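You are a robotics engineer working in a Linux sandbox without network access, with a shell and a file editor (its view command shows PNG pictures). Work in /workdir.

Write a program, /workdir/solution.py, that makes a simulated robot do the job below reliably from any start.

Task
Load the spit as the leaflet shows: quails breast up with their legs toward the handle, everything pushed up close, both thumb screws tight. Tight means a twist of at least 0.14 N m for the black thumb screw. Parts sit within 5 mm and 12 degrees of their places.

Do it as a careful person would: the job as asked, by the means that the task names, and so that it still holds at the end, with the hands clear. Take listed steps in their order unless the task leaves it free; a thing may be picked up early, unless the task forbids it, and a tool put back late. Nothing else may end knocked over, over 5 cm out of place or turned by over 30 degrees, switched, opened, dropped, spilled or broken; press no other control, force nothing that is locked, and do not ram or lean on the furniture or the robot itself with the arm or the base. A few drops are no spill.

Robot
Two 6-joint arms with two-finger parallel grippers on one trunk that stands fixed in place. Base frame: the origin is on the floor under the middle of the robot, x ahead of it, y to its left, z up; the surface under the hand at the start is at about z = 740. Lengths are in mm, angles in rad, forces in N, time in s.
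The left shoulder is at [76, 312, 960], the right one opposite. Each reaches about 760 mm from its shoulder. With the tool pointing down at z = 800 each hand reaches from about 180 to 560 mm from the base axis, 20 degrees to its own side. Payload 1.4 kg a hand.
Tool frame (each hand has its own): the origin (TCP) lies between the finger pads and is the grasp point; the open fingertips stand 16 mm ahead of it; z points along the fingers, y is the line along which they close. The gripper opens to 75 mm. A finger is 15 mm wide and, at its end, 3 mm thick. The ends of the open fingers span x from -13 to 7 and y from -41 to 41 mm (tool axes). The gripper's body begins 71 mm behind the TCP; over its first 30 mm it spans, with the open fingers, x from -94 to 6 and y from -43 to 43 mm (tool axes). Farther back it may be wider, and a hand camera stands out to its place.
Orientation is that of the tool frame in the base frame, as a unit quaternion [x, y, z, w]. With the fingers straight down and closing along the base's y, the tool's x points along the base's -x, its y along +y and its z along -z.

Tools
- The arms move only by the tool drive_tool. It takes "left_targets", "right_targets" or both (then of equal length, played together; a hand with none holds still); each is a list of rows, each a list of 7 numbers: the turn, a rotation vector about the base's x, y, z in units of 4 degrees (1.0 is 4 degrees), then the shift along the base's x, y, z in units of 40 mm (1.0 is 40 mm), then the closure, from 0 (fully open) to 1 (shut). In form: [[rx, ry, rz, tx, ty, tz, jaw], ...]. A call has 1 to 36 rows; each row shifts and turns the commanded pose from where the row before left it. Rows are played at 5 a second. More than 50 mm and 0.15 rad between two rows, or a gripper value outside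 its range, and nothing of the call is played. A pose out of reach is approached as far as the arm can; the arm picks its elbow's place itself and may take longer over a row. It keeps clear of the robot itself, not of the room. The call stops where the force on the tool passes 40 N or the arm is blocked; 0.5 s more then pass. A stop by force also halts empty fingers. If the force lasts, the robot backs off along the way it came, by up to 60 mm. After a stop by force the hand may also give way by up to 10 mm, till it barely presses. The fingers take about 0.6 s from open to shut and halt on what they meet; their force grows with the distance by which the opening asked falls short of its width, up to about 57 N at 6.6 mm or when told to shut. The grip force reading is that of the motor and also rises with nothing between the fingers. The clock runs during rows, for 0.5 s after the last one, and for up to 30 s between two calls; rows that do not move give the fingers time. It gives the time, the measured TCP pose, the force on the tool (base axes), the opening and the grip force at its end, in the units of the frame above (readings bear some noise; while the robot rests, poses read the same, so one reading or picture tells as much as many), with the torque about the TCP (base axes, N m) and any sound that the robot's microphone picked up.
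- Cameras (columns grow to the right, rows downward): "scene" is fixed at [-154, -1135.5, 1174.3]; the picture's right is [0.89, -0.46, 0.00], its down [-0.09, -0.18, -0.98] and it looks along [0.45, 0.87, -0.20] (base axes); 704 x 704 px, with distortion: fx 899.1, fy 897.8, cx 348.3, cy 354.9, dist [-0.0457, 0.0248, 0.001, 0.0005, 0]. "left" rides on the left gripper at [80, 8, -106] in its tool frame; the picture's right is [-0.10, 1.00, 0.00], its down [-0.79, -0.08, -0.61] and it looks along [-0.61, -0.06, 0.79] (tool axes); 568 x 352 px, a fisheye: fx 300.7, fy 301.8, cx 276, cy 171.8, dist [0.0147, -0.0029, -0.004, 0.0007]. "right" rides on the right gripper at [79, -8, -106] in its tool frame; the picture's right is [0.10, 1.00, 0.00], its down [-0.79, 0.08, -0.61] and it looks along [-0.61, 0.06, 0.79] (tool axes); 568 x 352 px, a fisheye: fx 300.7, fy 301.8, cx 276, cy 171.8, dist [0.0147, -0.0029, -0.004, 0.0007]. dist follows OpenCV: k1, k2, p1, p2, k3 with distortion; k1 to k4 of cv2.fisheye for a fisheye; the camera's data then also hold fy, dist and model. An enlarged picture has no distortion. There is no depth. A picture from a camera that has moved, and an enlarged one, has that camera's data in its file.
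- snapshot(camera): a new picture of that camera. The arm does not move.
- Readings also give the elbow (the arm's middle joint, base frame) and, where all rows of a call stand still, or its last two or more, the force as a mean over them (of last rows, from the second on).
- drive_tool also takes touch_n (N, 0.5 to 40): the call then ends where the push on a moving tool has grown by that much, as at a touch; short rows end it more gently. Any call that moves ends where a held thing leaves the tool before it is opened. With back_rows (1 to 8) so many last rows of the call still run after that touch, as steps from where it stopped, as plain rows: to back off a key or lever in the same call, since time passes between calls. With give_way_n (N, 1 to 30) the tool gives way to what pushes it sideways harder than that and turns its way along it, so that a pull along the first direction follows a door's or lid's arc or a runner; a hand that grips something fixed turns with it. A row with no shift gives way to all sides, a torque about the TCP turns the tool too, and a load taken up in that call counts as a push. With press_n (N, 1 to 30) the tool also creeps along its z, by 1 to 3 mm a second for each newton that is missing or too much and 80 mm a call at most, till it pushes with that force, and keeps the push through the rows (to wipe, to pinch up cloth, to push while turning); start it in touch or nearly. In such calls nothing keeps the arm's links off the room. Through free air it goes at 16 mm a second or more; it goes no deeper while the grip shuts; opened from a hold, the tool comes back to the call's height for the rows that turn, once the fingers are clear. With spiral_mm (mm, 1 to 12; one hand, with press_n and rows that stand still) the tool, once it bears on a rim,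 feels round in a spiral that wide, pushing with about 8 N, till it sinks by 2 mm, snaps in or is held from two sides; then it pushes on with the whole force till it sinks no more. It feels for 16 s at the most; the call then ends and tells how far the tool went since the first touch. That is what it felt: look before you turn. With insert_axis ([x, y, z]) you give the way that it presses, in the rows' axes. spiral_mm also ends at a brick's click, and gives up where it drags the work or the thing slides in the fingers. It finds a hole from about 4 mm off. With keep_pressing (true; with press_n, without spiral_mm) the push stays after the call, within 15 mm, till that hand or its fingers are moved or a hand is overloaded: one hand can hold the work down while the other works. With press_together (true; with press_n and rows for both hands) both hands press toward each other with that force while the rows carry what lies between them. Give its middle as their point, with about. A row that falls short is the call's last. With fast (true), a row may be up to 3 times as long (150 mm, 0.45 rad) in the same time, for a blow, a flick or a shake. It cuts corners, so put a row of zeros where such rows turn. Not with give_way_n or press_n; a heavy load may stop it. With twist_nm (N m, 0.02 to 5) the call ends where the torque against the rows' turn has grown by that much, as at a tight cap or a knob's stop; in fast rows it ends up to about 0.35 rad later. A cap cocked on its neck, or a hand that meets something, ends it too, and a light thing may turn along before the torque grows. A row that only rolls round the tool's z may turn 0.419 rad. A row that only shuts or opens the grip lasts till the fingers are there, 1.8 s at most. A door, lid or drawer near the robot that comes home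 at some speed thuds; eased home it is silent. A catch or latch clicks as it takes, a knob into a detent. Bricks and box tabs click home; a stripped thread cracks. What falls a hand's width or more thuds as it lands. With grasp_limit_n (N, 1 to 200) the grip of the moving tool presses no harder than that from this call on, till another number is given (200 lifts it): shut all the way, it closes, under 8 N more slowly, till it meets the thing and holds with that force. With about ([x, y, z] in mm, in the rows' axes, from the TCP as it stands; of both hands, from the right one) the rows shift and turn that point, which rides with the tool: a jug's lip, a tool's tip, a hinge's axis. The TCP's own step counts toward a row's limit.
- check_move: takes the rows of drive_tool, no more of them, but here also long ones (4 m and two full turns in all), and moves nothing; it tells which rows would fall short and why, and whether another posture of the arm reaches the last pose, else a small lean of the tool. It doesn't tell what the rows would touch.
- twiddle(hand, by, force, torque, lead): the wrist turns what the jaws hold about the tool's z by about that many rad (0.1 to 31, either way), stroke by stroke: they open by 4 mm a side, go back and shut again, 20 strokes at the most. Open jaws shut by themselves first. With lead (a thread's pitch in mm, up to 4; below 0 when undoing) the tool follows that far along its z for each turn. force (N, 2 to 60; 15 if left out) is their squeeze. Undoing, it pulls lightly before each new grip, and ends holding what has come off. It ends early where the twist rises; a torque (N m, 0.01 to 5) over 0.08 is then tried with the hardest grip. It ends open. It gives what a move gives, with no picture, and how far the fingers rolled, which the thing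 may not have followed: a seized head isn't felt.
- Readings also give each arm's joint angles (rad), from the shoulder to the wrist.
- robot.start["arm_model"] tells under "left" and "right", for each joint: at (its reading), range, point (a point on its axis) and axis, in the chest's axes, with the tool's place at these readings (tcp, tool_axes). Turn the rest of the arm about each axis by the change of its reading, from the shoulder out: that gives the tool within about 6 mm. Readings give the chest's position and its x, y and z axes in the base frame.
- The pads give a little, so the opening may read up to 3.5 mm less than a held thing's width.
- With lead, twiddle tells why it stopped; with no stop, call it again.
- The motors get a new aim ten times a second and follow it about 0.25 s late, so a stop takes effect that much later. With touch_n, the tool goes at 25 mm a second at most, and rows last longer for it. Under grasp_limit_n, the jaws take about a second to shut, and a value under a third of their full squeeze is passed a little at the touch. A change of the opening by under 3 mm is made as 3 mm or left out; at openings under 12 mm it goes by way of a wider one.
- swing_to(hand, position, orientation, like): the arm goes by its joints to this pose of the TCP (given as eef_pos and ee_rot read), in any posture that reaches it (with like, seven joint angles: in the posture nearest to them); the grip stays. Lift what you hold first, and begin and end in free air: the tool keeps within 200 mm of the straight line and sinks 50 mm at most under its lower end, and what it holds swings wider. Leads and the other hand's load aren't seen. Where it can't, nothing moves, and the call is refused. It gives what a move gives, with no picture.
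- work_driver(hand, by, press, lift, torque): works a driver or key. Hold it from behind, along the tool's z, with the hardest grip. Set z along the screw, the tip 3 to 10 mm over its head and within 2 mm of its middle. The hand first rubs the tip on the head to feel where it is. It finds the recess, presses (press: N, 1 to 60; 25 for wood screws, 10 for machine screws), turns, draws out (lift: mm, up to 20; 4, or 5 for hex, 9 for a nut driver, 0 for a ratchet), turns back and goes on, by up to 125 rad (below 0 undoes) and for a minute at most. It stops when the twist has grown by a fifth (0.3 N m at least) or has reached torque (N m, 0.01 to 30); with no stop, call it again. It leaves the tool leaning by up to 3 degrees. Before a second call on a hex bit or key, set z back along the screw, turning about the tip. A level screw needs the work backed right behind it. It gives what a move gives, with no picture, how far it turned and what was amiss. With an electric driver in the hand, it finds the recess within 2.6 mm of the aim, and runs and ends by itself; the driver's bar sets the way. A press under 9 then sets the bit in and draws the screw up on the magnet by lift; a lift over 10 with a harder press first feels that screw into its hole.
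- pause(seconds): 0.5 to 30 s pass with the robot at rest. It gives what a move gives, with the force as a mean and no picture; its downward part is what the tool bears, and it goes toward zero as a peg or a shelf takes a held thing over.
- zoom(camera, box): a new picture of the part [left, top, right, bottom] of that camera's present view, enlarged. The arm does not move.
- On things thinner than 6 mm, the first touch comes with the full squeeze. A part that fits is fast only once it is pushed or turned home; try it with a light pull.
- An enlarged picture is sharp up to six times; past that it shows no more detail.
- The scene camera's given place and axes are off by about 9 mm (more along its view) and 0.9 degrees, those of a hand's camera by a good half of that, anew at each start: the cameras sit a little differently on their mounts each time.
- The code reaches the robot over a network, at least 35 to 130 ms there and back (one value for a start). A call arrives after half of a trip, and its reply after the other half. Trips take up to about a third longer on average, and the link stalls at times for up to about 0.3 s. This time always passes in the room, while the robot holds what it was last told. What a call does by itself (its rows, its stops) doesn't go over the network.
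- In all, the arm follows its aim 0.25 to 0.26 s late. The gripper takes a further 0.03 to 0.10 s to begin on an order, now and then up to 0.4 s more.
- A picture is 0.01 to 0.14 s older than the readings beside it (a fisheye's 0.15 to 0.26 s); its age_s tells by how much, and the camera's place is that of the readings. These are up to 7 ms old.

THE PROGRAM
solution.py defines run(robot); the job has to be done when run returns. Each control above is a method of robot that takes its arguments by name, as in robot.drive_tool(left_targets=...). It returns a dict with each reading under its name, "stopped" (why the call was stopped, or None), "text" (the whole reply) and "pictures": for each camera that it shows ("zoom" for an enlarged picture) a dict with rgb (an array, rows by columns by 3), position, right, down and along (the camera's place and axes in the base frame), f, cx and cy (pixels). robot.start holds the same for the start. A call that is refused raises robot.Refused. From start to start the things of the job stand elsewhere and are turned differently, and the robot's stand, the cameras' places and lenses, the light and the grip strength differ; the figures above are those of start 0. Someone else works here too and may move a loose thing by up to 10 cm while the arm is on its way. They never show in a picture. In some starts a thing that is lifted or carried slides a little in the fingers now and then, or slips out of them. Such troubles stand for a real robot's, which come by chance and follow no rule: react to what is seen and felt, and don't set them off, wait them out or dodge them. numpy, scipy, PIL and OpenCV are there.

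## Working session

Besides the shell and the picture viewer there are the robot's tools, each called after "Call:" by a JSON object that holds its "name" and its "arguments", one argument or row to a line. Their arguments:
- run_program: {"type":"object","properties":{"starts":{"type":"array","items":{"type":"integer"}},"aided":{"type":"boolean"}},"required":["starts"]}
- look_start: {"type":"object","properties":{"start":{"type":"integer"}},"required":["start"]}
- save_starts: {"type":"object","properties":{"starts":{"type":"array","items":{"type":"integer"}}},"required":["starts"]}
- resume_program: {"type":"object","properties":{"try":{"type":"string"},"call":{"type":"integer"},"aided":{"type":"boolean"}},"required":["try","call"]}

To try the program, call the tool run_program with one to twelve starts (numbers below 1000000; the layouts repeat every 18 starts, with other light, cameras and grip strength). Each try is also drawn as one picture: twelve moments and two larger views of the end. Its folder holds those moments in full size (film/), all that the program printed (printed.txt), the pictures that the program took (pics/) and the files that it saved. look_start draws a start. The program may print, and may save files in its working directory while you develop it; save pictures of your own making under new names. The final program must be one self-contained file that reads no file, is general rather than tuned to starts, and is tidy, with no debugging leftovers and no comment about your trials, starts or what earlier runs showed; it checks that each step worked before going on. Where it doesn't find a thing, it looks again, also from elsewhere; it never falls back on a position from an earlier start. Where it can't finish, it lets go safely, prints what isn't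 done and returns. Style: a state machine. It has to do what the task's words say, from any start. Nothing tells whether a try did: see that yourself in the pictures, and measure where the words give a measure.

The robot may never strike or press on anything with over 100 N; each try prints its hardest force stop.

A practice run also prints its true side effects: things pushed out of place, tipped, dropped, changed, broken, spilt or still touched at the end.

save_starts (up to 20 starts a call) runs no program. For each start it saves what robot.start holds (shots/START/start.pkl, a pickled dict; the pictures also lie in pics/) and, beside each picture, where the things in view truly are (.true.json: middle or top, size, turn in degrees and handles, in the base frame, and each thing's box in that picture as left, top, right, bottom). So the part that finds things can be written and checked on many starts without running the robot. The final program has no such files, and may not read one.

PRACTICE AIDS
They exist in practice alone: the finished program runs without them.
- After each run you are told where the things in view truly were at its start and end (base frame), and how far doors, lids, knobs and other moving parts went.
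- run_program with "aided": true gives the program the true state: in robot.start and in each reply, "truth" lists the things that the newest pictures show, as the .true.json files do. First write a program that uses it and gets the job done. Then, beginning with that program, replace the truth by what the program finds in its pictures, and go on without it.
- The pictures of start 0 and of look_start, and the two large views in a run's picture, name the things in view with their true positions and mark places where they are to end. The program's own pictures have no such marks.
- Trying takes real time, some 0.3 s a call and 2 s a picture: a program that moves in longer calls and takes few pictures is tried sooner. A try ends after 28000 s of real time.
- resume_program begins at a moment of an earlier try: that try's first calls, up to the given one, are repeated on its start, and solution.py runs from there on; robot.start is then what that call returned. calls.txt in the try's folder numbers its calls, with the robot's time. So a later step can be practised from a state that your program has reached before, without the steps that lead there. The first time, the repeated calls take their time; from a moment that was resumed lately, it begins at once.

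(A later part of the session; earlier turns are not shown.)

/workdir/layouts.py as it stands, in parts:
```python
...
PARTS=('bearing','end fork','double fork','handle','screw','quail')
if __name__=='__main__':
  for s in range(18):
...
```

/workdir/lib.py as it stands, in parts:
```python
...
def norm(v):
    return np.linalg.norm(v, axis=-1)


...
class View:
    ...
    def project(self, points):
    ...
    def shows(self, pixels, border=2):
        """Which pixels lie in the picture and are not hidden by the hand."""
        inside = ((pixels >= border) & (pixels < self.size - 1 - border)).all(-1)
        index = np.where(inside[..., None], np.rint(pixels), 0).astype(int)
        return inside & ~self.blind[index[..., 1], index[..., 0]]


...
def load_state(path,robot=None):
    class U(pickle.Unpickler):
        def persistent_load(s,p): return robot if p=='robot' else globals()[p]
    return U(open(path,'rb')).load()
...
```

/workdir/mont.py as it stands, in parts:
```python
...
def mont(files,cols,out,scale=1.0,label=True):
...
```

Call:
{"name": "run_program", "arguments": {
  "starts": [0,1,2,3,4,5,6,7,8],
  "aided": true
}}

```text
start 0: the program ran to its end; ended at 130 s after 90 calls; force stops 0; side effects: none; picture: runs/038_start0/film.png
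truly, at the start (base frame, mm): brass spit bearing middle [511.0, 169.0, 755.0], turned 16.0 degrees; end fork middle [451.0, 513.0, 756.0], turned 167.0 degrees; raw quail middle [371.0, 22.0, 771.0], turned -87.0 degrees; double fork middle [498.0, 107.0, 751.0], turned -167.0 degrees; raw quail middle [367.0, -104.0, 771.0], turned -96.0 degrees; double fork middle [611.0, 239.0, 751.0], turned 86.0 degrees; raw quail middle [365.0, -230.0, 771.0], turned -88.0 degrees; end fork middle [319.0, 260.0, 756.0], turned 17.0 degrees; wooden spit handle middle [510.0, -325.0, 753.0], turned 177.0 degrees; black thumb screw middle [380.0, 168.0, 753.0], turned 109.0 degrees; black thumb screw middle [410.0, 574.0, 753.0], turned 107.0 degrees; thumb screw holder middle [340.0, 415.0, 749.0], turned -90.0 degrees; steel quail tray middle [368.0, -103.0, 747.0], turned -91.0 degrees
truly, at the end (base frame, mm): brass spit bearing middle [511.0, 169.0, 755.0], turned 16.0 degrees; end fork middle [451.0, 513.0, 756.0], turned 167.0 degrees; raw quail middle [371.0, 22.0, 771.0], turned -87.0 degrees; double fork middle [498.0, 107.0, 751.0], turned -167.0 degrees; raw quail middle [367.0, -104.0, 771.0], turned -96.0 degrees; double fork middle [611.0, 239.0, 751.0], turned 86.0 degrees; raw quail middle [365.0, -230.0, 771.0], turned -88.0 degrees; end fork middle [319.0, 260.0, 756.0], turned 17.0 degrees; wooden spit handle middle [510.0, -325.0, 753.0], turned 177.0 degrees; black thumb screw middle [380.0, 168.0, 753.0], turned 109.0 degrees; black thumb screw middle [410.0, 574.0, 753.0], turned 107.0 degrees; thumb screw holder middle [340.0, 415.0, 749.0], turned -90.0 degrees; steel quail tray middle [368.0, -103.0, 747.0], turned -91.0 degrees
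0 106.52777777777777

start 1: the program ran to its end; ended at 124 s after 90 calls; force stops 0; side effects: none; picture: runs/038_start1/film.png
truly, at the start (base frame, mm): brass spit bearing middle [350.0, 442.0, 755.0], turned 164.0 degrees; end fork middle [316.0, 356.0, 756.0], turned 84.0 degrees; raw quail middle [355.0, -137.0, 771.0], turned -89.0 degrees; double fork middle [453.0, 172.0, 751.0], turned -38.0 degrees; raw quail middle [347.0, -263.0, 771.0], turned -98.0 degrees; double fork middle [385.0, 35.0, 751.0], turned 143.0 degrees; raw quail middle [340.0, -388.0, 771.0], turned -90.0 degrees; end fork middle [412.0, 361.0, 756.0], turned 145.0 degrees; wooden spit handle middle [591.0, -343.0, 753.0], turned 131.0 degrees; black thumb screw middle [276.0, 205.0, 757.0], turned -157.0 degrees; black thumb screw middle [255.0, -1.0, 749.0], turned -138.0 degrees; steel quail tray middle [347.0, -262.0, 747.0], turned -93.0 degrees; thumb screw holder middle [312.0, 189.0, 749.0], turned -98.0 degrees
truly, at the end (base frame, mm): brass spit bearing middle [350.0, 442.0, 755.0], turned 164.0 degrees; end fork middle [316.0, 356.0, 756.0], turned 84.0 degrees; raw quail middle [355.0, -137.0, 771.0], turned -89.0 degrees; double fork middle [453.0, 172.0, 751.0], turned -38.0 degrees; raw quail middle [347.0, -263.0, 771.0], turned -98.0 degrees; double fork middle [385.0, 35.0, 751.0], turned 143.0 degrees; raw quail middle [340.0, -388.0, 771.0], turned -90.0 degrees; end fork middle [412.0, 361.0, 756.0], turned 145.0 degrees; wooden spit handle middle [591.0, -343.0, 753.0], turned 131.0 degrees; black thumb screw middle [276.0, 205.0, 757.0], turned -157.0 degrees; black thumb screw middle [255.0, -1.0, 749.0], turned -138.0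 degrees; steel quail tray middle [347.0, -262.0, 747.0], turned -93.0 degrees; thumb screw holder middle [312.0, 189.0, 749.0], turned -98.0 degrees
0 91.63888888888889

start 2: the program ran to its end; ended at 126 s after 90 calls; force stops 0; side effects: none; picture: runs/038_start2/film.png
truly, at the start (base frame, mm): brass spit bearing middle [452.0, 380.0, 755.0], turned 149.0 degrees; end fork middle [557.0, 70.0, 756.0], turned -85.0 degrees; raw quail middle [389.0, -39.0, 771.0], turned -85.0 degrees; double fork middle [542.0, 157.0, 751.0], turned 26.0 degrees; raw quail middle [390.0, -165.0, 771.0], turned -94.0 degrees; double fork middle [525.0, -54.0, 751.0], turned -31.0 degrees; raw quail middle [392.0, -291.0, 771.0], turned -86.0 degrees; end fork middle [693.0, 451.0, 756.0], turned 79.0 degrees; wooden spit handle middle [592.0, -299.0, 753.0], turned -84.0 degrees; black thumb screw middle [358.0, 119.0, 753.0], turned 114.0 degrees; black thumb screw middle [491.0, 222.0, 749.0], turned -22.0 degrees; thumb screw holder middle [390.0, 365.0, 749.0], turned -90.0 degrees; steel quail tray middle [390.0, -164.0, 747.0], turned -89.0 degrees
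truly, at the end (base frame, mm): brass spit bearing middle [452.0, 380.0, 755.0], turned 149.0 degrees; end fork middle [557.0, 70.0, 756.0], turned -85.0 degrees; raw quail middle [389.0, -39.0, 771.0], turned -85.0 degrees; double fork middle [542.0, 157.0, 751.0], turned 26.0 degrees; raw quail middle [390.0, -165.0, 771.0], turned -94.0 degrees; double fork middle [525.0, -54.0, 751.0], turned -31.0 degrees; raw quail middle [392.0, -291.0, 771.0], turned -86.0 degrees; end fork middle [693.0, 451.0, 756.0], turned 79.0 degrees; wooden spit handle middle [592.0, -299.0, 753.0], turned -84.0 degrees; black thumb screw middle [358.0, 119.0, 753.0], turned 114.0 degrees; black thumb screw middle [491.0, 222.0, 749.0], turned -22.0 degrees; thumb screw holder middle [390.0, 365.0, 749.0], turned -90.0 degrees; steel quail tray middle [390.0, -164.0, 747.0], turned -89.0 degrees
13 151.22222222222223

start 3: the program ran to its end; ended at 124 s after 90 calls; force stops 0; side effects: none; picture: runs/038_start3/film.png
truly, at the start (base frame, mm): brass spit bearing middle [445.0, 154.0, 755.0], turned 109.0 degrees; end fork middle [468.0, 7.0, 756.0], turned -106.0 degrees; raw quail middle [370.0, -136.0, 771.0], turned -90.0 degrees; double fork middle [380.0, 59.0, 751.0], turned 134.0 degrees; raw quail middle [361.0, -262.0, 771.0], turned -99.0 degrees; double fork middle [638.0, 38.0, 751.0], turned -69.0 degrees; raw quail middle [353.0, -387.0, 771.0], turned -91.0 degrees; end fork middle [576.0, 204.0, 756.0], turned 67.0 degrees; wooden spit handle middle [637.0, -360.0, 753.0], turned 170.0 degrees; black thumb screw middle [617.0, 354.0, 753.0], turned -176.0 degrees; black thumb screw middle [499.0, 168.0, 753.0], turned 163.0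 degrees; thumb screw holder middle [340.0, 315.0, 749.0], turned -90.0 degrees; steel quail tray middle [361.0, -261.0, 747.0], turned -94.0 degrees
truly, at the end (base frame, mm): brass spit bearing middle [445.0, 154.0, 755.0], turned 109.0 degrees; end fork middle [468.0, 7.0, 756.0], turned -106.0 degrees; raw quail middle [370.0, -136.0, 771.0], turned -90.0 degrees; double fork middle [380.0, 59.0, 751.0], turned 134.0 degrees; raw quail middle [361.0, -262.0, 771.0], turned -99.0 degrees; double fork middle [638.0, 38.0, 751.0], turned -69.0 degrees; raw quail middle [353.0, -387.0, 771.0], turned -91.0 degrees; end fork middle [576.0, 204.0, 756.0], turned 67.0 degrees; wooden spit handle middle [637.0, -360.0, 753.0], turned 170.0 degrees; black thumb screw middle [617.0, 354.0, 753.0], turned -176.0 degrees; black thumb screw middle [499.0, 168.0, 753.0], turned 163.0 degrees; thumb screw holder middle [340.0, 315.0, 749.0], turned -90.0 degrees; steel quail tray middle [361.0, -261.0, 747.0], turned -94.0 degrees
0 90.91666666666667

start 4: the program ran to its end; ended at 127 s after 90 calls; force stops 0; side effects: none; picture: runs/038_start4/film.png
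truly, at the start (base frame, mm): brass spit bearing middle [522.0, 335.0, 755.0], turned 71.0 degrees; end fork middle [586.0, 396.0, 756.0], turned -109.0 degrees; raw quail middle [451.0, -35.0, 771.0], turned -89.0 degrees; double fork middle [541.0, 231.0, 751.0], turned -177.0 degrees; raw quail middle [444.0, -161.0, 771.0], turned -98.0 degrees; double fork middle [316.0, 176.0, 751.0], turned -25.0 degrees; raw quail middle [439.0, -287.0, 771.0], turned -90.0 degrees; end fork middle [415.0, 335.0, 756.0], turned -60.0 degrees; wooden spit handle middle [321.0, -194.0, 753.0], turned 103.0 degrees; black thumb screw middle [429.0, 183.0, 749.0], turned -7.0 degrees; black thumb screw middle [322.0, 373.0, 753.0], turned -62.0 degrees; thumb screw holder middle [290.0, 465.0, 749.0], turned -90.0 degrees; steel quail tray middle [445.0, -160.0, 747.0], turned -93.0 degrees
truly, at the end (base frame, mm): brass spit bearing middle [522.0, 335.0, 755.0], turned 71.0 degrees; end fork middle [586.0, 396.0, 756.0], turned -109.0 degrees; raw quail middle [451.0, -35.0, 771.0], turned -89.0 degrees; double fork middle [541.0, 231.0, 751.0], turned -177.0 degrees; raw quail middle [444.0, -161.0, 771.0], turned -98.0 degrees; double fork middle [316.0, 176.0, 751.0], turned -25.0 degrees; raw quail middle [439.0, -287.0, 771.0], turned -90.0 degrees; end fork middle [415.0, 335.0, 756.0], turned -60.0 degrees; wooden spit handle middle [321.0, -194.0, 753.0], turned 103.0 degrees; black thumb screw middle [429.0, 183.0, 749.0], turned -7.0 degrees; black thumb screw middle [322.0, 373.0, 753.0], turned -62.0 degrees; thumb screw holder middle [290.0, 465.0, 749.0], turned -90.0 degrees; steel quail tray middle [445.0, -160.0, 747.0], turned -93.0 degrees
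0 105.13888888888889

start 5: the program ran to its end; ended at 132 s after 90 calls; force stops 0; side effects: none; picture: runs/038_start5/film.png
truly, at the start (base frame, mm): brass spit bearing middle [366.0, 430.0, 755.0], turned 179.0 degrees; end fork middle [300.0, 4.0, 756.0], turned -139.0 degrees; raw quail middle [346.0, -128.0, 771.0], turned -87.0 degrees; double fork middle [552.0, -114.0, 751.0], turned 11.0 degrees; raw quail middle [343.0, -254.0, 771.0], turned -96.0 degrees; double fork middle [489.0, 119.0, 751.0], turned 148.0 degrees; raw quail middle [341.0, -380.0, 771.0], turned -88.0 degrees; end fork middle [461.0, 215.0, 756.0], turned -9.0 degrees; wooden spit handle middle [491.0, -357.0, 753.0], turned 171.0 degrees; black thumb screw middle [651.0, 148.0, 753.0], turned 60.0 degrees; black thumb screw middle [322.0, 116.0, 752.0], turned 60.0 degrees; steel quail tray middle [343.0, -253.0, 747.0], turned -91.0 degrees; thumb screw holder middle [340.0, 315.0, 749.0], turned -90.0 degrees
truly, at the end (base frame, mm): brass spit bearing middle [366.0, 430.0, 755.0], turned 179.0 degrees; end fork middle [300.0, 4.0, 756.0], turned -139.0 degrees; raw quail middle [346.0, -128.0, 771.0], turned -87.0 degrees; double fork middle [552.0, -114.0, 751.0], turned 11.0 degrees; raw quail middle [343.0, -254.0, 771.0], turned -96.0 degrees; double fork middle [489.0, 119.0, 751.0], turned 148.0 degrees; raw quail middle [341.0, -380.0, 771.0], turned -88.0 degrees; end fork middle [461.0, 215.0, 756.0], turned -9.0 degrees; wooden spit handle middle [491.0, -357.0, 753.0], turned 171.0 degrees; black thumb screw middle [651.0, 148.0, 753.0], turned 60.0 degrees; black thumb screw middle [322.0, 116.0, 752.0], turned 60.0 degrees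; thumb screw holder middle [340.0, 315.0, 749.0], turned -90.0 degrees; steel quail tray middle [343.0, -253.0, 747.0], turned -91.0 degrees
0 126.25

start 6: the program ran to its end; ended at 128 s after 90 calls; force stops 0; side effects: none; picture: runs/038_start6/film.png
truly, at the start (base frame, mm): brass spit bearing middle [408.0, 223.0, 755.0], turned 90.0 degrees; end fork middle [564.0, 405.0, 756.0], turned 86.0 degrees; raw quail middle [299.0, -89.0, 771.0], turned -83.0 degrees; double fork middle [468.0, -19.0, 751.0], turned -84.0 degrees; raw quail middle [305.0, -215.0, 771.0], turned -92.0 degrees; double fork middle [321.0, 102.0, 751.0], turned 150.0 degrees; raw quail middle [313.0, -340.0, 771.0], turned -84.0 degrees; end fork middle [330.0, 250.0, 756.0], turned 172.0 degrees; wooden spit handle middle [430.0, -166.0, 753.0], turned 81.0 degrees; black thumb screw middle [466.0, 73.0, 749.0], turned -4.0 degrees; black thumb screw middle [391.0, 414.0, 753.0], turned -47.0 degrees; steel quail tray middle [306.0, -214.0, 747.0], turned -87.0 degrees; thumb screw holder middle [290.0, 365.0, 749.0], turned -90.0 degrees; leaflet middle [663.0, -35.0, 873.0], turned -102.0 degrees
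truly, at the end (base frame, mm): brass spit bearing middle [408.0, 223.0, 755.0], turned 90.0 degrees; end fork middle [564.0, 405.0, 756.0], turned 86.0 degrees; raw quail middle [299.0, -89.0, 771.0], turned -83.0 degrees; double fork middle [468.0, -19.0, 751.0], turned -84.0 degrees; raw quail middle [305.0, -215.0, 771.0], turned -92.0 degrees; double fork middle [321.0, 102.0, 751.0], turned 150.0 degrees; raw quail middle [313.0, -340.0, 771.0], turned -84.0 degrees; end fork middle [330.0, 250.0, 756.0], turned 172.0 degrees; wooden spit handle middle [430.0, -166.0, 753.0], turned 81.0 degrees; black thumb screw middle [466.0, 73.0, 749.0], turned -4.0 degrees; black thumb screw middle [391.0, 414.0, 753.0], turned -47.0 degrees; thumb screw holder middle [290.0, 365.0, 749.0], turned -90.0 degrees; steel quail tray middle [306.0, -214.0, 747.0], turned -87.0 degrees
0 119.25

start 7: the program ran to its end; ended at 127 s after 90 calls; force stops 0; side effects: none; picture: runs/038_start7/film.png
truly, at the start (base frame, mm): brass spit bearing middle [317.0, 133.0, 755.0], turned 93.0 degrees; end fork middle [437.0, 362.0, 756.0], turned -148.0 degrees; raw quail middle [431.0, -86.0, 771.0], turned -98.0 degrees; double fork middle [468.0, 145.0, 751.0], turned 27.0 degrees; raw quail middle [403.0, -209.0, 771.0], turned -107.0 degrees; double fork middle [480.0, 255.0, 751.0], turned 45.0 degrees; raw quail middle [377.0, -332.0, 771.0], turned -99.0 degrees; end fork middle [381.0, 249.0, 756.0], turned 104.0 degrees; wooden spit handle middle [598.0, -269.0, 753.0], turned -108.0 degrees; black thumb screw middle [432.0, 607.0, 753.0], turned -170.0 degrees; black thumb screw middle [464.0, 458.0, 753.0], turned 104.0 degrees; thumb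 screw holder middle [340.0, 415.0, 749.0], turned -90.0 degrees; steel quail tray middle [404.0, -208.0, 747.0], turned -102.0 degrees
truly, at the end (base frame, mm): brass spit bearing middle [317.0, 133.0, 755.0], turned 93.0 degrees; end fork middle [437.0, 362.0, 756.0], turned -148.0 degrees; raw quail middle [431.0, -86.0, 771.0], turned -98.0 degrees; double fork middle [468.0, 145.0, 751.0], turned 27.0 degrees; raw quail middle [403.0, -209.0, 771.0], turned -107.0 degrees; double fork middle [480.0, 255.0, 751.0], turned 45.0 degrees; raw quail middle [377.0, -332.0, 771.0], turned -99.0 degrees; end fork middle [381.0, 249.0, 756.0], turned 104.0 degrees; wooden spit handle middle [598.0, -269.0, 753.0], turned -108.0 degrees; black thumb screw middle [432.0, 607.0, 753.0], turned -170.0 degrees; black thumb screw middle [464.0, 458.0, 753.0], turned 104.0 degrees; thumb screw holder middle [340.0, 415.0, 749.0], turned -90.0 degrees; steel quail tray middle [404.0, -208.0, 747.0], turned -102.0 degrees
0 112.55555555555556

start 8: the program ran to its end; ended at 130 s after 90 calls; force stops 0; side effects: none; picture: runs/038_start8/film.png
truly, at the start (base frame, mm): brass spit bearing middle [452.0, 221.0, 755.0], turned -68.0 degrees; end fork middle [330.0, 175.0, 756.0], turned -19.0 degrees; raw quail middle [350.0, -38.0, 771.0], turned -81.0 degrees; double fork middle [463.0, 439.0, 751.0], turned -178.0 degrees; raw quail middle [359.0, -164.0, 771.0], turned -90.0 degrees; double fork middle [534.0, 233.0, 751.0], turned -103.0 degrees; raw quail middle [369.0, -289.0, 771.0], turned -82.0 degrees; end fork middle [464.0, 106.0, 756.0], turned -149.0 degrees; wooden spit handle middle [518.0, -45.0, 753.0], turned 45.0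 degrees; black thumb screw middle [392.0, 358.0, 753.0], turned -89.0 degrees; black thumb screw middle [425.0, 310.0, 753.0], turned 173.0 degrees; steel quail tray middle [359.0, -163.0, 747.0], turned -85.0 degrees; thumb screw holder middle [340.0, 415.0, 749.0], turned -90.0 degrees
truly, at the end (base frame, mm): brass spit bearing middle [452.0, 221.0, 755.0], turned -68.0 degrees; end fork middle [330.0, 175.0, 756.0], turned -19.0 degrees; raw quail middle [350.0, -38.0, 771.0], turned -81.0 degrees; double fork middle [463.0, 439.0, 751.0], turned -178.0 degrees; raw quail middle [359.0, -164.0, 771.0], turned -90.0 degrees; double fork middle [534.0, 233.0, 751.0], turned -103.0 degrees; raw quail middle [369.0, -289.0, 771.0], turned -82.0 degrees; end fork middle [464.0, 106.0, 756.0], turned -149.0 degrees; wooden spit handle middle [518.0, -45.0, 753.0], turned 45.0 degrees; black thumb screw middle [392.0, 358.0, 753.0], turned -89.0 degrees; black thumb screw middle [425.0, 310.0, 753.0], turned 173.0 degrees; thumb screw holder middle [340.0, 415.0, 749.0], turned -90.0 degrees; steel quail tray middle [359.0, -163.0, 747.0], turned -85.0 degrees
0 95.22222222222223
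```

Call:
{"name": "run_program", "arguments": {
  "starts": [9,10,11,12,13,14,15,16,17],
  "aided": true
}}

```text
start 9: the program ran to its end; ended at 126 s after 90 calls; force stops 0; side effects: none; picture: runs/039_start9/film.png
truly, at the start (base frame, mm): brass spit bearing middle [363.0, 66.0, 755.0], turned 87.0 degrees; end fork middle [503.0, -184.0, 756.0], turned -62.0 degrees; raw quail middle [363.0, -244.0, 771.0], turned -87.0 degrees; double fork middle [493.0, 97.0, 751.0], turned -68.0 degrees; raw quail middle [360.0, -370.0, 771.0], turned -96.0 degrees; double fork middle [583.0, 13.0, 751.0], turned -133.0 degrees; raw quail middle [358.0, -496.0, 771.0], turned -88.0 degrees; end fork middle [415.0, -23.0, 756.0], turned -160.0 degrees; wooden spit handle middle [626.0, -556.0, 753.0], turned 158.0 degrees; black thumb screw middle [427.0, 239.0, 749.0], turned -107.0 degrees; black thumb screw middle [499.0, 191.0, 762.0], turned -64.0 degrees; steel quail tray middle [361.0, -369.0, 747.0], turned -91.0 degrees; thumb screw holder middle [340.0, 215.0, 749.0], turned -90.0 degrees
truly, at the end (base frame, mm): brass spit bearing middle [363.0, 66.0, 755.0], turned 87.0 degrees; end fork middle [503.0, -184.0, 756.0], turned -62.0 degrees; raw quail middle [363.0, -244.0, 771.0], turned -87.0 degrees; double fork middle [493.0, 97.0, 751.0], turned -68.0 degrees; raw quail middle [360.0, -370.0, 771.0], turned -96.0 degrees; double fork middle [583.0, 13.0, 751.0], turned -133.0 degrees; raw quail middle [358.0, -496.0, 771.0], turned -88.0 degrees; end fork middle [415.0, -23.0, 756.0], turned -160.0 degrees; wooden spit handle middle [626.0, -556.0, 753.0], turned 158.0 degrees; black thumb screw middle [427.0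, 239.0, 749.0], turned -107.0 degrees; black thumb screw middle [499.0, 191.0, 762.0], turned -64.0 degrees; steel quail tray middle [361.0, -369.0, 747.0], turned -91.0 degrees; thumb screw holder middle [340.0, 215.0, 749.0], turned -90.0 degrees
0 95.11111111111111

start 10: the program ran to its end; ended at 126 s after 90 calls; force stops 0; side effects: none; picture: runs/039_start10/film.png
truly, at the start (base frame, mm): brass spit bearing middle [330.0, 211.0, 755.0], turned 144.0 degrees; end fork middle [598.0, 135.0, 756.0], turned -168.0 degrees; raw quail middle [384.0, -134.0, 771.0], turned -88.0 degrees; double fork middle [636.0, 327.0, 751.0], turned -69.0 degrees; raw quail middle [380.0, -260.0, 771.0], turned -97.0 degrees; double fork middle [592.0, -192.0, 751.0], turned -60.0 degrees; raw quail middle [376.0, -386.0, 771.0], turned -89.0 degrees; end fork middle [437.0, 176.0, 756.0], turned 129.0 degrees; wooden spit handle middle [476.0, 68.0, 753.0], turned 89.0 degrees; black thumb screw middle [580.0, 213.0, 753.0], turned 116.0 degrees; black thumb screw middle [368.0, 100.0, 749.0], turned -112.0 degrees; thumb screw holder middle [340.0, 315.0, 749.0], turned -90.0 degrees; steel quail tray middle [380.0, -259.0, 747.0], turned -92.0 degrees
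truly, at the end (base frame, mm): brass spit bearing middle [330.0, 211.0, 755.0], turned 144.0 degrees; end fork middle [598.0, 135.0, 756.0], turned -168.0 degrees; raw quail middle [384.0, -134.0, 771.0], turned -88.0 degrees; double fork middle [636.0, 327.0, 751.0], turned -69.0 degrees; raw quail middle [380.0, -260.0, 771.0], turned -97.0 degrees; double fork middle [592.0, -192.0, 751.0], turned -60.0 degrees; raw quail middle [376.0, -386.0, 771.0], turned -89.0 degrees; end fork middle [437.0, 176.0, 756.0], turned 129.0 degrees; wooden spit handle middle [476.0, 68.0, 753.0], turned 89.0 degrees; black thumb screw middle [580.0, 213.0, 753.0], turned 116.0 degrees; black thumb screw middle [368.0, 100.0, 749.0], turned -112.0 degrees; thumb screw holder middle [340.0, 315.0, 749.0], turned -90.0 degrees; steel quail tray middle [380.0, -259.0, 747.0], turned -92.0 degrees
2 105.80555555555556

start 11: the program ran to its end; ended at 129 s after 90 calls; force stops 0; side effects: none; picture: runs/039_start11/film.png
truly, at the start (base frame, mm): brass spit bearing middle [441.0, 413.0, 755.0], turned -8.0 degrees; end fork middle [434.0, 40.0, 756.0], turned -154.0 degrees; raw quail middle [383.0, -126.0, 771.0], turned -83.0 degrees; double fork middle [631.0, 108.0, 751.0], turned -79.0 degrees; raw quail middle [388.0, -252.0, 771.0], turned -92.0 degrees; double fork middle [552.0, 243.0, 751.0], turned -135.0 degrees; raw quail middle [395.0, -378.0, 771.0], turned -84.0 degrees; end fork middle [617.0, 490.0, 756.0], turned -10.0 degrees; wooden spit handle middle [499.0, -347.0, 753.0], turned 94.0 degrees; black thumb screw middle [408.0, 179.0, 749.0], turned 35.0 degrees; black thumb screw middle [338.0, 79.0, 753.0], turned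 39.0 degrees; thumb screw holder middle [340.0, 365.0, 749.0], turned -90.0 degrees; steel quail tray middle [389.0, -251.0, 747.0], turned -87.0 degrees
truly, at the end (base frame, mm): brass spit bearing middle [441.0, 413.0, 755.0], turned -8.0 degrees; end fork middle [434.0, 40.0, 756.0], turned -154.0 degrees; raw quail middle [383.0, -126.0, 771.0], turned -83.0 degrees; double fork middle [631.0, 108.0, 751.0], turned -79.0 degrees; raw quail middle [388.0, -252.0, 771.0], turned -92.0 degrees; double fork middle [552.0, 243.0, 751.0], turned -135.0 degrees; raw quail middle [395.0, -378.0, 771.0], turned -84.0 degrees; end fork middle [617.0, 490.0, 756.0], turned -10.0 degrees; wooden spit handle middle [499.0, -347.0, 753.0], turned 94.0 degrees; black thumb screw middle [408.0, 179.0, 749.0], turned 35.0 degrees; black thumb screw middle [338.0, 79.0, 753.0], turned 39.0 degrees; thumb screw holder middle [340.0, 365.0, 749.0], turned -90.0 degrees; steel quail tray middle [389.0, -251.0, 747.0], turned -87.0 degrees
1 102.72222222222223

start 12: the program ran to its end; ended at 131 s after 90 calls; force stops 0; side effects: none; picture: runs/039_start12/film.png
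truly, at the start (base frame, mm): brass spit bearing middle [506.0, 151.0, 755.0], turned 102.0 degrees; end fork middle [508.0, 498.0, 756.0], turned -66.0 degrees; raw quail middle [455.0, -22.0, 771.0], turned -88.0 degrees; double fork middle [519.0, 404.0, 751.0], turned 70.0 degrees; raw quail middle [450.0, -148.0, 771.0], turned -97.0 degrees; double fork middle [609.0, 7.0, 751.0], turned 75.0 degrees; raw quail middle [447.0, -274.0, 771.0], turned -89.0 degrees; end fork middle [513.0, 284.0, 756.0], turned -137.0 degrees; wooden spit handle middle [599.0, -263.0, 753.0], turned -115.0 degrees; black thumb screw middle [430.0, 486.0, 753.0], turned -51.0 degrees; black thumb screw middle [470.0, 108.0, 749.0], turned -64.0 degrees; thumb screw holder middle [440.0, 415.0, 749.0], turned -90.0 degrees
truly, at the end (base frame, mm): brass spit bearing middle [506.0, 151.0, 755.0], turned 102.0 degrees; end fork middle [508.0, 498.0, 756.0], turned -66.0 degrees; raw quail middle [455.0, -22.0, 771.0], turned -88.0 degrees; double fork middle [519.0, 404.0, 751.0], turned 70.0 degrees; raw quail middle [450.0, -148.0, 771.0], turned -97.0 degrees; double fork middle [609.0, 7.0, 751.0], turned 75.0 degrees; raw quail middle [447.0, -274.0, 771.0], turned -89.0 degrees; end fork middle [513.0, 284.0, 756.0], turned -137.0 degrees; wooden spit handle middle [599.0, -263.0, 753.0], turned -115.0 degrees; black thumb screw middle [430.0, 486.0, 753.0], turned -51.0 degrees; black thumb screw middle [470.0, 108.0, 749.0], turned -64.0 degrees; thumb screw holder middle [440.0, 415.0, 749.0], turned -90.0 degrees; steel quail tray middle [451.0, -147.0, 747.0], turned -92.0 degrees
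12 94.61111111111111

start 13: the program ran to its end; ended at 126 s after 90 calls; force stops 0; side effects: none; picture: runs/039_start13/film.png
truly, at the start (base frame, mm): brass spit bearing middle [421.0, 322.0, 755.0], turned 66.0 degrees; end fork middle [570.0, 466.0, 756.0], turned 5.0 degrees; raw quail middle [449.0, 18.0, 771.0], turned -85.0 degrees; double fork middle [471.0, 243.0, 751.0], turned -90.0 degrees; raw quail middle [450.0, -108.0, 771.0], turned -94.0 degrees; double fork middle [625.0, 145.0, 751.0], turned 59.0 degrees; raw quail middle [452.0, -234.0, 771.0], turned -86.0 degrees; end fork middle [417.0, 509.0, 756.0], turned -174.0 degrees; wooden spit handle middle [429.0, -375.0, 753.0], turned -20.0 degrees; black thumb screw middle [322.0, 503.0, 753.0], turned -58.0 degrees; black thumb screw middle [383.0, 213.0, 753.0], turned 180.0 degrees; thumb screw holder middle [390.0, 415.0, 749.0], turned -90.0 degrees; steel quail tray middle [450.0, -107.0, 747.0], turned -89.0 degrees
truly, at the end (base frame, mm): brass spit bearing middle [421.0, 322.0, 755.0], turned 66.0 degrees; end fork middle [570.0, 466.0, 756.0], turned 5.0 degrees; raw quail middle [449.0, 18.0, 771.0], turned -85.0 degrees; double fork middle [471.0, 243.0, 751.0], turned -90.0 degrees; raw quail middle [450.0, -108.0, 771.0], turned -94.0 degrees; double fork middle [625.0, 145.0, 751.0], turned 59.0 degrees; raw quail middle [452.0, -234.0, 771.0], turned -86.0 degrees; end fork middle [417.0, 509.0, 756.0], turned -174.0 degrees; wooden spit handle middle [429.0, -375.0, 753.0], turned -20.0 degrees; black thumb screw middle [322.0, 503.0, 753.0], turned -58.0 degrees; black thumb screw middle [383.0, 213.0, 753.0], turned 180.0 degrees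; thumb screw holder middle [390.0, 415.0, 749.0], turned -90.0 degrees; steel quail tray middle [450.0, -107.0, 747.0], turned -89.0 degrees
8 117.66666666666667

start 14: the program ran to its end; ended at 124 s after 90 calls; force stops 0; side effects: none; picture: runs/039_start14/film.png
truly, at the start (base frame, mm): brass spit bearing middle [490.0, 141.0, 755.0], turned 12.0 degrees; end fork middle [505.0, 480.0, 756.0], turned 143.0 degrees; raw quail middle [418.0, -193.0, 771.0], turned -68.0 degrees; double fork middle [400.0, 87.0, 751.0], turned -53.0 degrees; raw quail middle [455.0, -313.0, 771.0], turned -77.0 degrees; double fork middle [635.0, 104.0, 751.0], turned -159.0 degrees; raw quail middle [494.0, -433.0, 771.0], turned -69.0 degrees; end fork middle [623.0, 27.0, 756.0], turned 118.0 degrees; wooden spit handle middle [696.0, -381.0, 753.0], turned 57.0 degrees; black thumb screw middle [384.0, 417.0, 753.0], turned -171.0 degrees; black thumb screw middle [498.0, 193.0, 753.0], turned 154.0 degrees; thumb screw holder middle [390.0, 315.0, 749.0], turned -90.0 degrees; steel quail tray middle [455.0, -312.0, 747.0], turned -72.0 degrees
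truly, at the end (base frame, mm): brass spit bearing middle [490.0, 141.0, 755.0], turned 12.0 degrees; end fork middle [505.0, 480.0, 756.0], turned 143.0 degrees; raw quail middle [418.0, -193.0, 771.0], turned -68.0 degrees; double fork middle [400.0, 87.0, 751.0], turned -53.0 degrees; raw quail middle [455.0, -313.0, 771.0], turned -77.0 degrees; double fork middle [635.0, 104.0, 751.0], turned -159.0 degrees; raw quail middle [494.0, -433.0, 771.0], turned -69.0 degrees; end fork middle [623.0, 27.0, 756.0], turned 118.0 degrees; wooden spit handle middle [696.0, -381.0, 753.0], turned 57.0 degrees; black thumb screw middle [384.0, 417.0, 753.0], turned -171.0 degrees; black thumb screw middle [498.0, 193.0, 753.0], turned 154.0 degrees; thumb screw holder middle [390.0, 315.0, 749.0], turned -90.0 degrees; steel quail tray middle [455.0, -312.0, 747.0], turned -72.0 degrees
6 116.80555555555556

start 15: the program ran to its end; ended at 134 s after 90 calls; force stops 0; side effects: none; picture: runs/039_start15/film.png
truly, at the start (base frame, mm): brass spit bearing middle [277.0, 310.0, 755.0], turned -146.0 degrees; end fork middle [563.0, 69.0, 756.0], turned -96.0 degrees; raw quail middle [298.0, -24.0, 771.0], turned -87.0 degrees; double fork middle [390.0, 478.0, 751.0], turned -6.0 degrees; raw quail middle [294.0, -150.0, 771.0], turned -96.0 degrees; double fork middle [383.0, 268.0, 751.0], turned -175.0 degrees; raw quail middle [292.0, -276.0, 771.0], turned -88.0 degrees; end fork middle [464.0, 106.0, 756.0], turned -34.0 degrees; wooden spit handle middle [481.0, -214.0, 753.0], turned -20.0 degrees; black thumb screw middle [321.0, 362.0, 753.0], turned -6.0 degrees; black thumb screw middle [580.0, 185.0, 753.0], turned -88.0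 degrees; steel quail tray middle [295.0, -149.0, 747.0], turned -91.0 degrees; thumb screw holder middle [290.0, 415.0, 749.0], turned -90.0 degrees
truly, at the end (base frame, mm): brass spit bearing middle [277.0, 310.0, 755.0], turned -146.0 degrees; end fork middle [563.0, 69.0, 756.0], turned -96.0 degrees; raw quail middle [298.0, -24.0, 771.0], turned -87.0 degrees; double fork middle [390.0, 478.0, 751.0], turned -6.0 degrees; raw quail middle [294.0, -150.0, 771.0], turned -96.0 degrees; double fork middle [383.0, 268.0, 751.0], turned -175.0 degrees; raw quail middle [292.0, -276.0, 771.0], turned -88.0 degrees; end fork middle [464.0, 106.0, 756.0], turned -34.0 degrees; wooden spit handle middle [481.0, -214.0, 753.0], turned -20.0 degrees; black thumb screw middle [321.0, 362.0, 753.0], turned -6.0 degrees; black thumb screw middle [580.0, 185.0, 753.0], turned -88.0 degrees; thumb screw holder middle [290.0, 415.0, 749.0], turned -90.0 degrees; steel quail tray middle [295.0, -149.0, 747.0], turned -91.0 degrees
0 98.58333333333333

start 16: the program ran to its end; ended at 135 s after 90 calls; force stops 0; side effects: none; picture: runs/039_start16/film.png
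truly, at the start (base frame, mm): brass spit bearing middle [425.0, 405.0, 755.0], turned 41.0 degrees; end fork middle [335.0, 478.0, 756.0], turned 148.0 degrees; raw quail middle [461.0, -32.0, 771.0], turned -86.0 degrees; double fork middle [581.0, 174.0, 751.0], turned 112.0 degrees; raw quail middle [460.0, -158.0, 771.0], turned -95.0 degrees; double fork middle [585.0, -15.0, 751.0], turned 107.0 degrees; raw quail middle [460.0, -284.0, 771.0], turned -87.0 degrees; end fork middle [470.0, 462.0, 756.0], turned 164.0 degrees; wooden spit handle middle [553.0, -439.0, 753.0], turned 81.0 degrees; black thumb screw middle [516.0, 394.0, 762.0], turned 68.0 degrees; black thumb screw middle [419.0, 152.0, 753.0], turned 85.0 degrees; thumb screw holder middle [340.0, 365.0, 749.0], turned -90.0 degrees
truly, at the end (base frame, mm): brass spit bearing middle [425.0, 405.0, 755.0], turned 41.0 degrees; end fork middle [335.0, 478.0, 756.0], turned 148.0 degrees; raw quail middle [461.0, -32.0, 771.0], turned -86.0 degrees; double fork middle [581.0, 174.0, 751.0], turned 112.0 degrees; raw quail middle [460.0, -158.0, 771.0], turned -95.0 degrees; double fork middle [585.0, -15.0, 751.0], turned 107.0 degrees; raw quail middle [460.0, -284.0, 771.0], turned -87.0 degrees; end fork middle [470.0, 462.0, 756.0], turned 164.0 degrees; wooden spit handle middle [553.0, -439.0, 753.0], turned 81.0 degrees; black thumb screw middle [516.0, 394.0, 762.0], turned 68.0 degrees; black thumb screw middle [419.0, 152.0, 753.0], turned 85.0 degrees; thumb screw holder middle [340.0, 365.0, 749.0], turned -90.0 degrees; steel quail tray middle [460.0, -157.0, 747.0], turned -90.0 degrees
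2 94.5

start 17: the program ran to its end; ended at 130 s after 90 calls; force stops 0; side effects: none; picture: runs/039_start17/film.png
truly, at the start (base frame, mm): brass spit bearing middle [509.0, 253.0, 755.0], turned -152.0 degrees; end fork middle [592.0, 327.0, 756.0], turned 14.0 degrees; raw quail middle [426.0, -194.0, 771.0], turned -80.0 degrees; double fork middle [673.0, 79.0, 751.0], turned 180.0 degrees; raw quail middle [438.0, -319.0, 771.0], turned -89.0 degrees; double fork middle [428.0, 58.0, 751.0], turned 31.0 degrees; raw quail middle [452.0, -444.0, 771.0], turned -81.0 degrees; end fork middle [619.0, -15.0, 756.0], turned -43.0 degrees; wooden spit handle middle [634.0, -146.0, 753.0], turned 101.0 degrees; black thumb screw middle [421.0, 379.0, 753.0], turned 164.0 degrees; black thumb screw middle [404.0, 270.0, 769.0], turned 130.0 degrees; steel quail tray middle [438.0, -318.0, 747.0], turned -84.0 degrees; thumb screw holder middle [407.0, 242.0, 749.0], turned -83.0 degrees
truly, at the end (base frame, mm): brass spit bearing middle [509.0, 253.0, 755.0], turned -152.0 degrees; end fork middle [592.0, 327.0, 756.0], turned 14.0 degrees; raw quail middle [426.0, -194.0, 771.0], turned -80.0 degrees; double fork middle [673.0, 79.0, 751.0], turned 180.0 degrees; raw quail middle [438.0, -319.0, 771.0], turned -89.0 degrees; double fork middle [428.0, 58.0, 751.0], turned 31.0 degrees; raw quail middle [452.0, -444.0, 771.0], turned -81.0 degrees; end fork middle [619.0, -15.0, 756.0], turned -43.0 degrees; wooden spit handle middle [634.0, -146.0, 753.0], turned 101.0 degrees; black thumb screw middle [421.0, 379.0, 753.0], turned 164.0 degrees; black thumb screw middle [404.0, 270.0, 769.0], turned 130.0 degrees; thumb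 screw holder middle [407.0, 242.0, 749.0], turned -83.0 degrees; steel quail tray middle [438.0, -318.0, 747.0], turned -84.0 degrees
2 85.44444444444444
```

```bash
cd /workdir; for s in $(seq 0 17); do cp runs/0*_start$s/survey.pkl surveys/$s.pkl; done; du -sh surveys; df -h . | tail -1
```

```text
649M	surveys
/dev/vda        252G  5.4G   76G   7% /
```

```bash
cd /workdir && cat > q4.py <<'E'
from dev import *
import warnings; warnings.simplefilter('ignore')
def mosaic(views,z,step=1.5):
    xs=np.arange(850,200,-step); ys=np.arange(680,-680,-step)
    P=np.stack(np.broadcast_arrays(xs[:,None],ys[None,:],z),-1); st=[]
    for v in views:
        u=v.project(P); ok=v.shows(u)&(norm(P-v.eye)<560)&((P-v.eye)@v.T[:3,2]>0)
        im=cv2.remap(v.rgb,u.astype(np.float32),None,cv2.INTER_LINEAR).astype(np.float32); im[~ok]=np.nan; st.append(im)
    return np.nan_to_num(np.nanmedian(st,0)).astype(np.uint8)[...,::-1].copy()
if __name__=='__main__':
  ims=[]
  for s in range(18):
    D=load_state(f'surveys/{s}.pkl'); m=mosaic([x[3] for x in D['shots']],748.,2.2); cv2.putText(m,str(s),(5,20),0,.7,(0,0,255),2); ims.append(m)
  mont.mont(ims,3,'v/a.png')
E
python3 q4.py
```

```text
(no output)
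```

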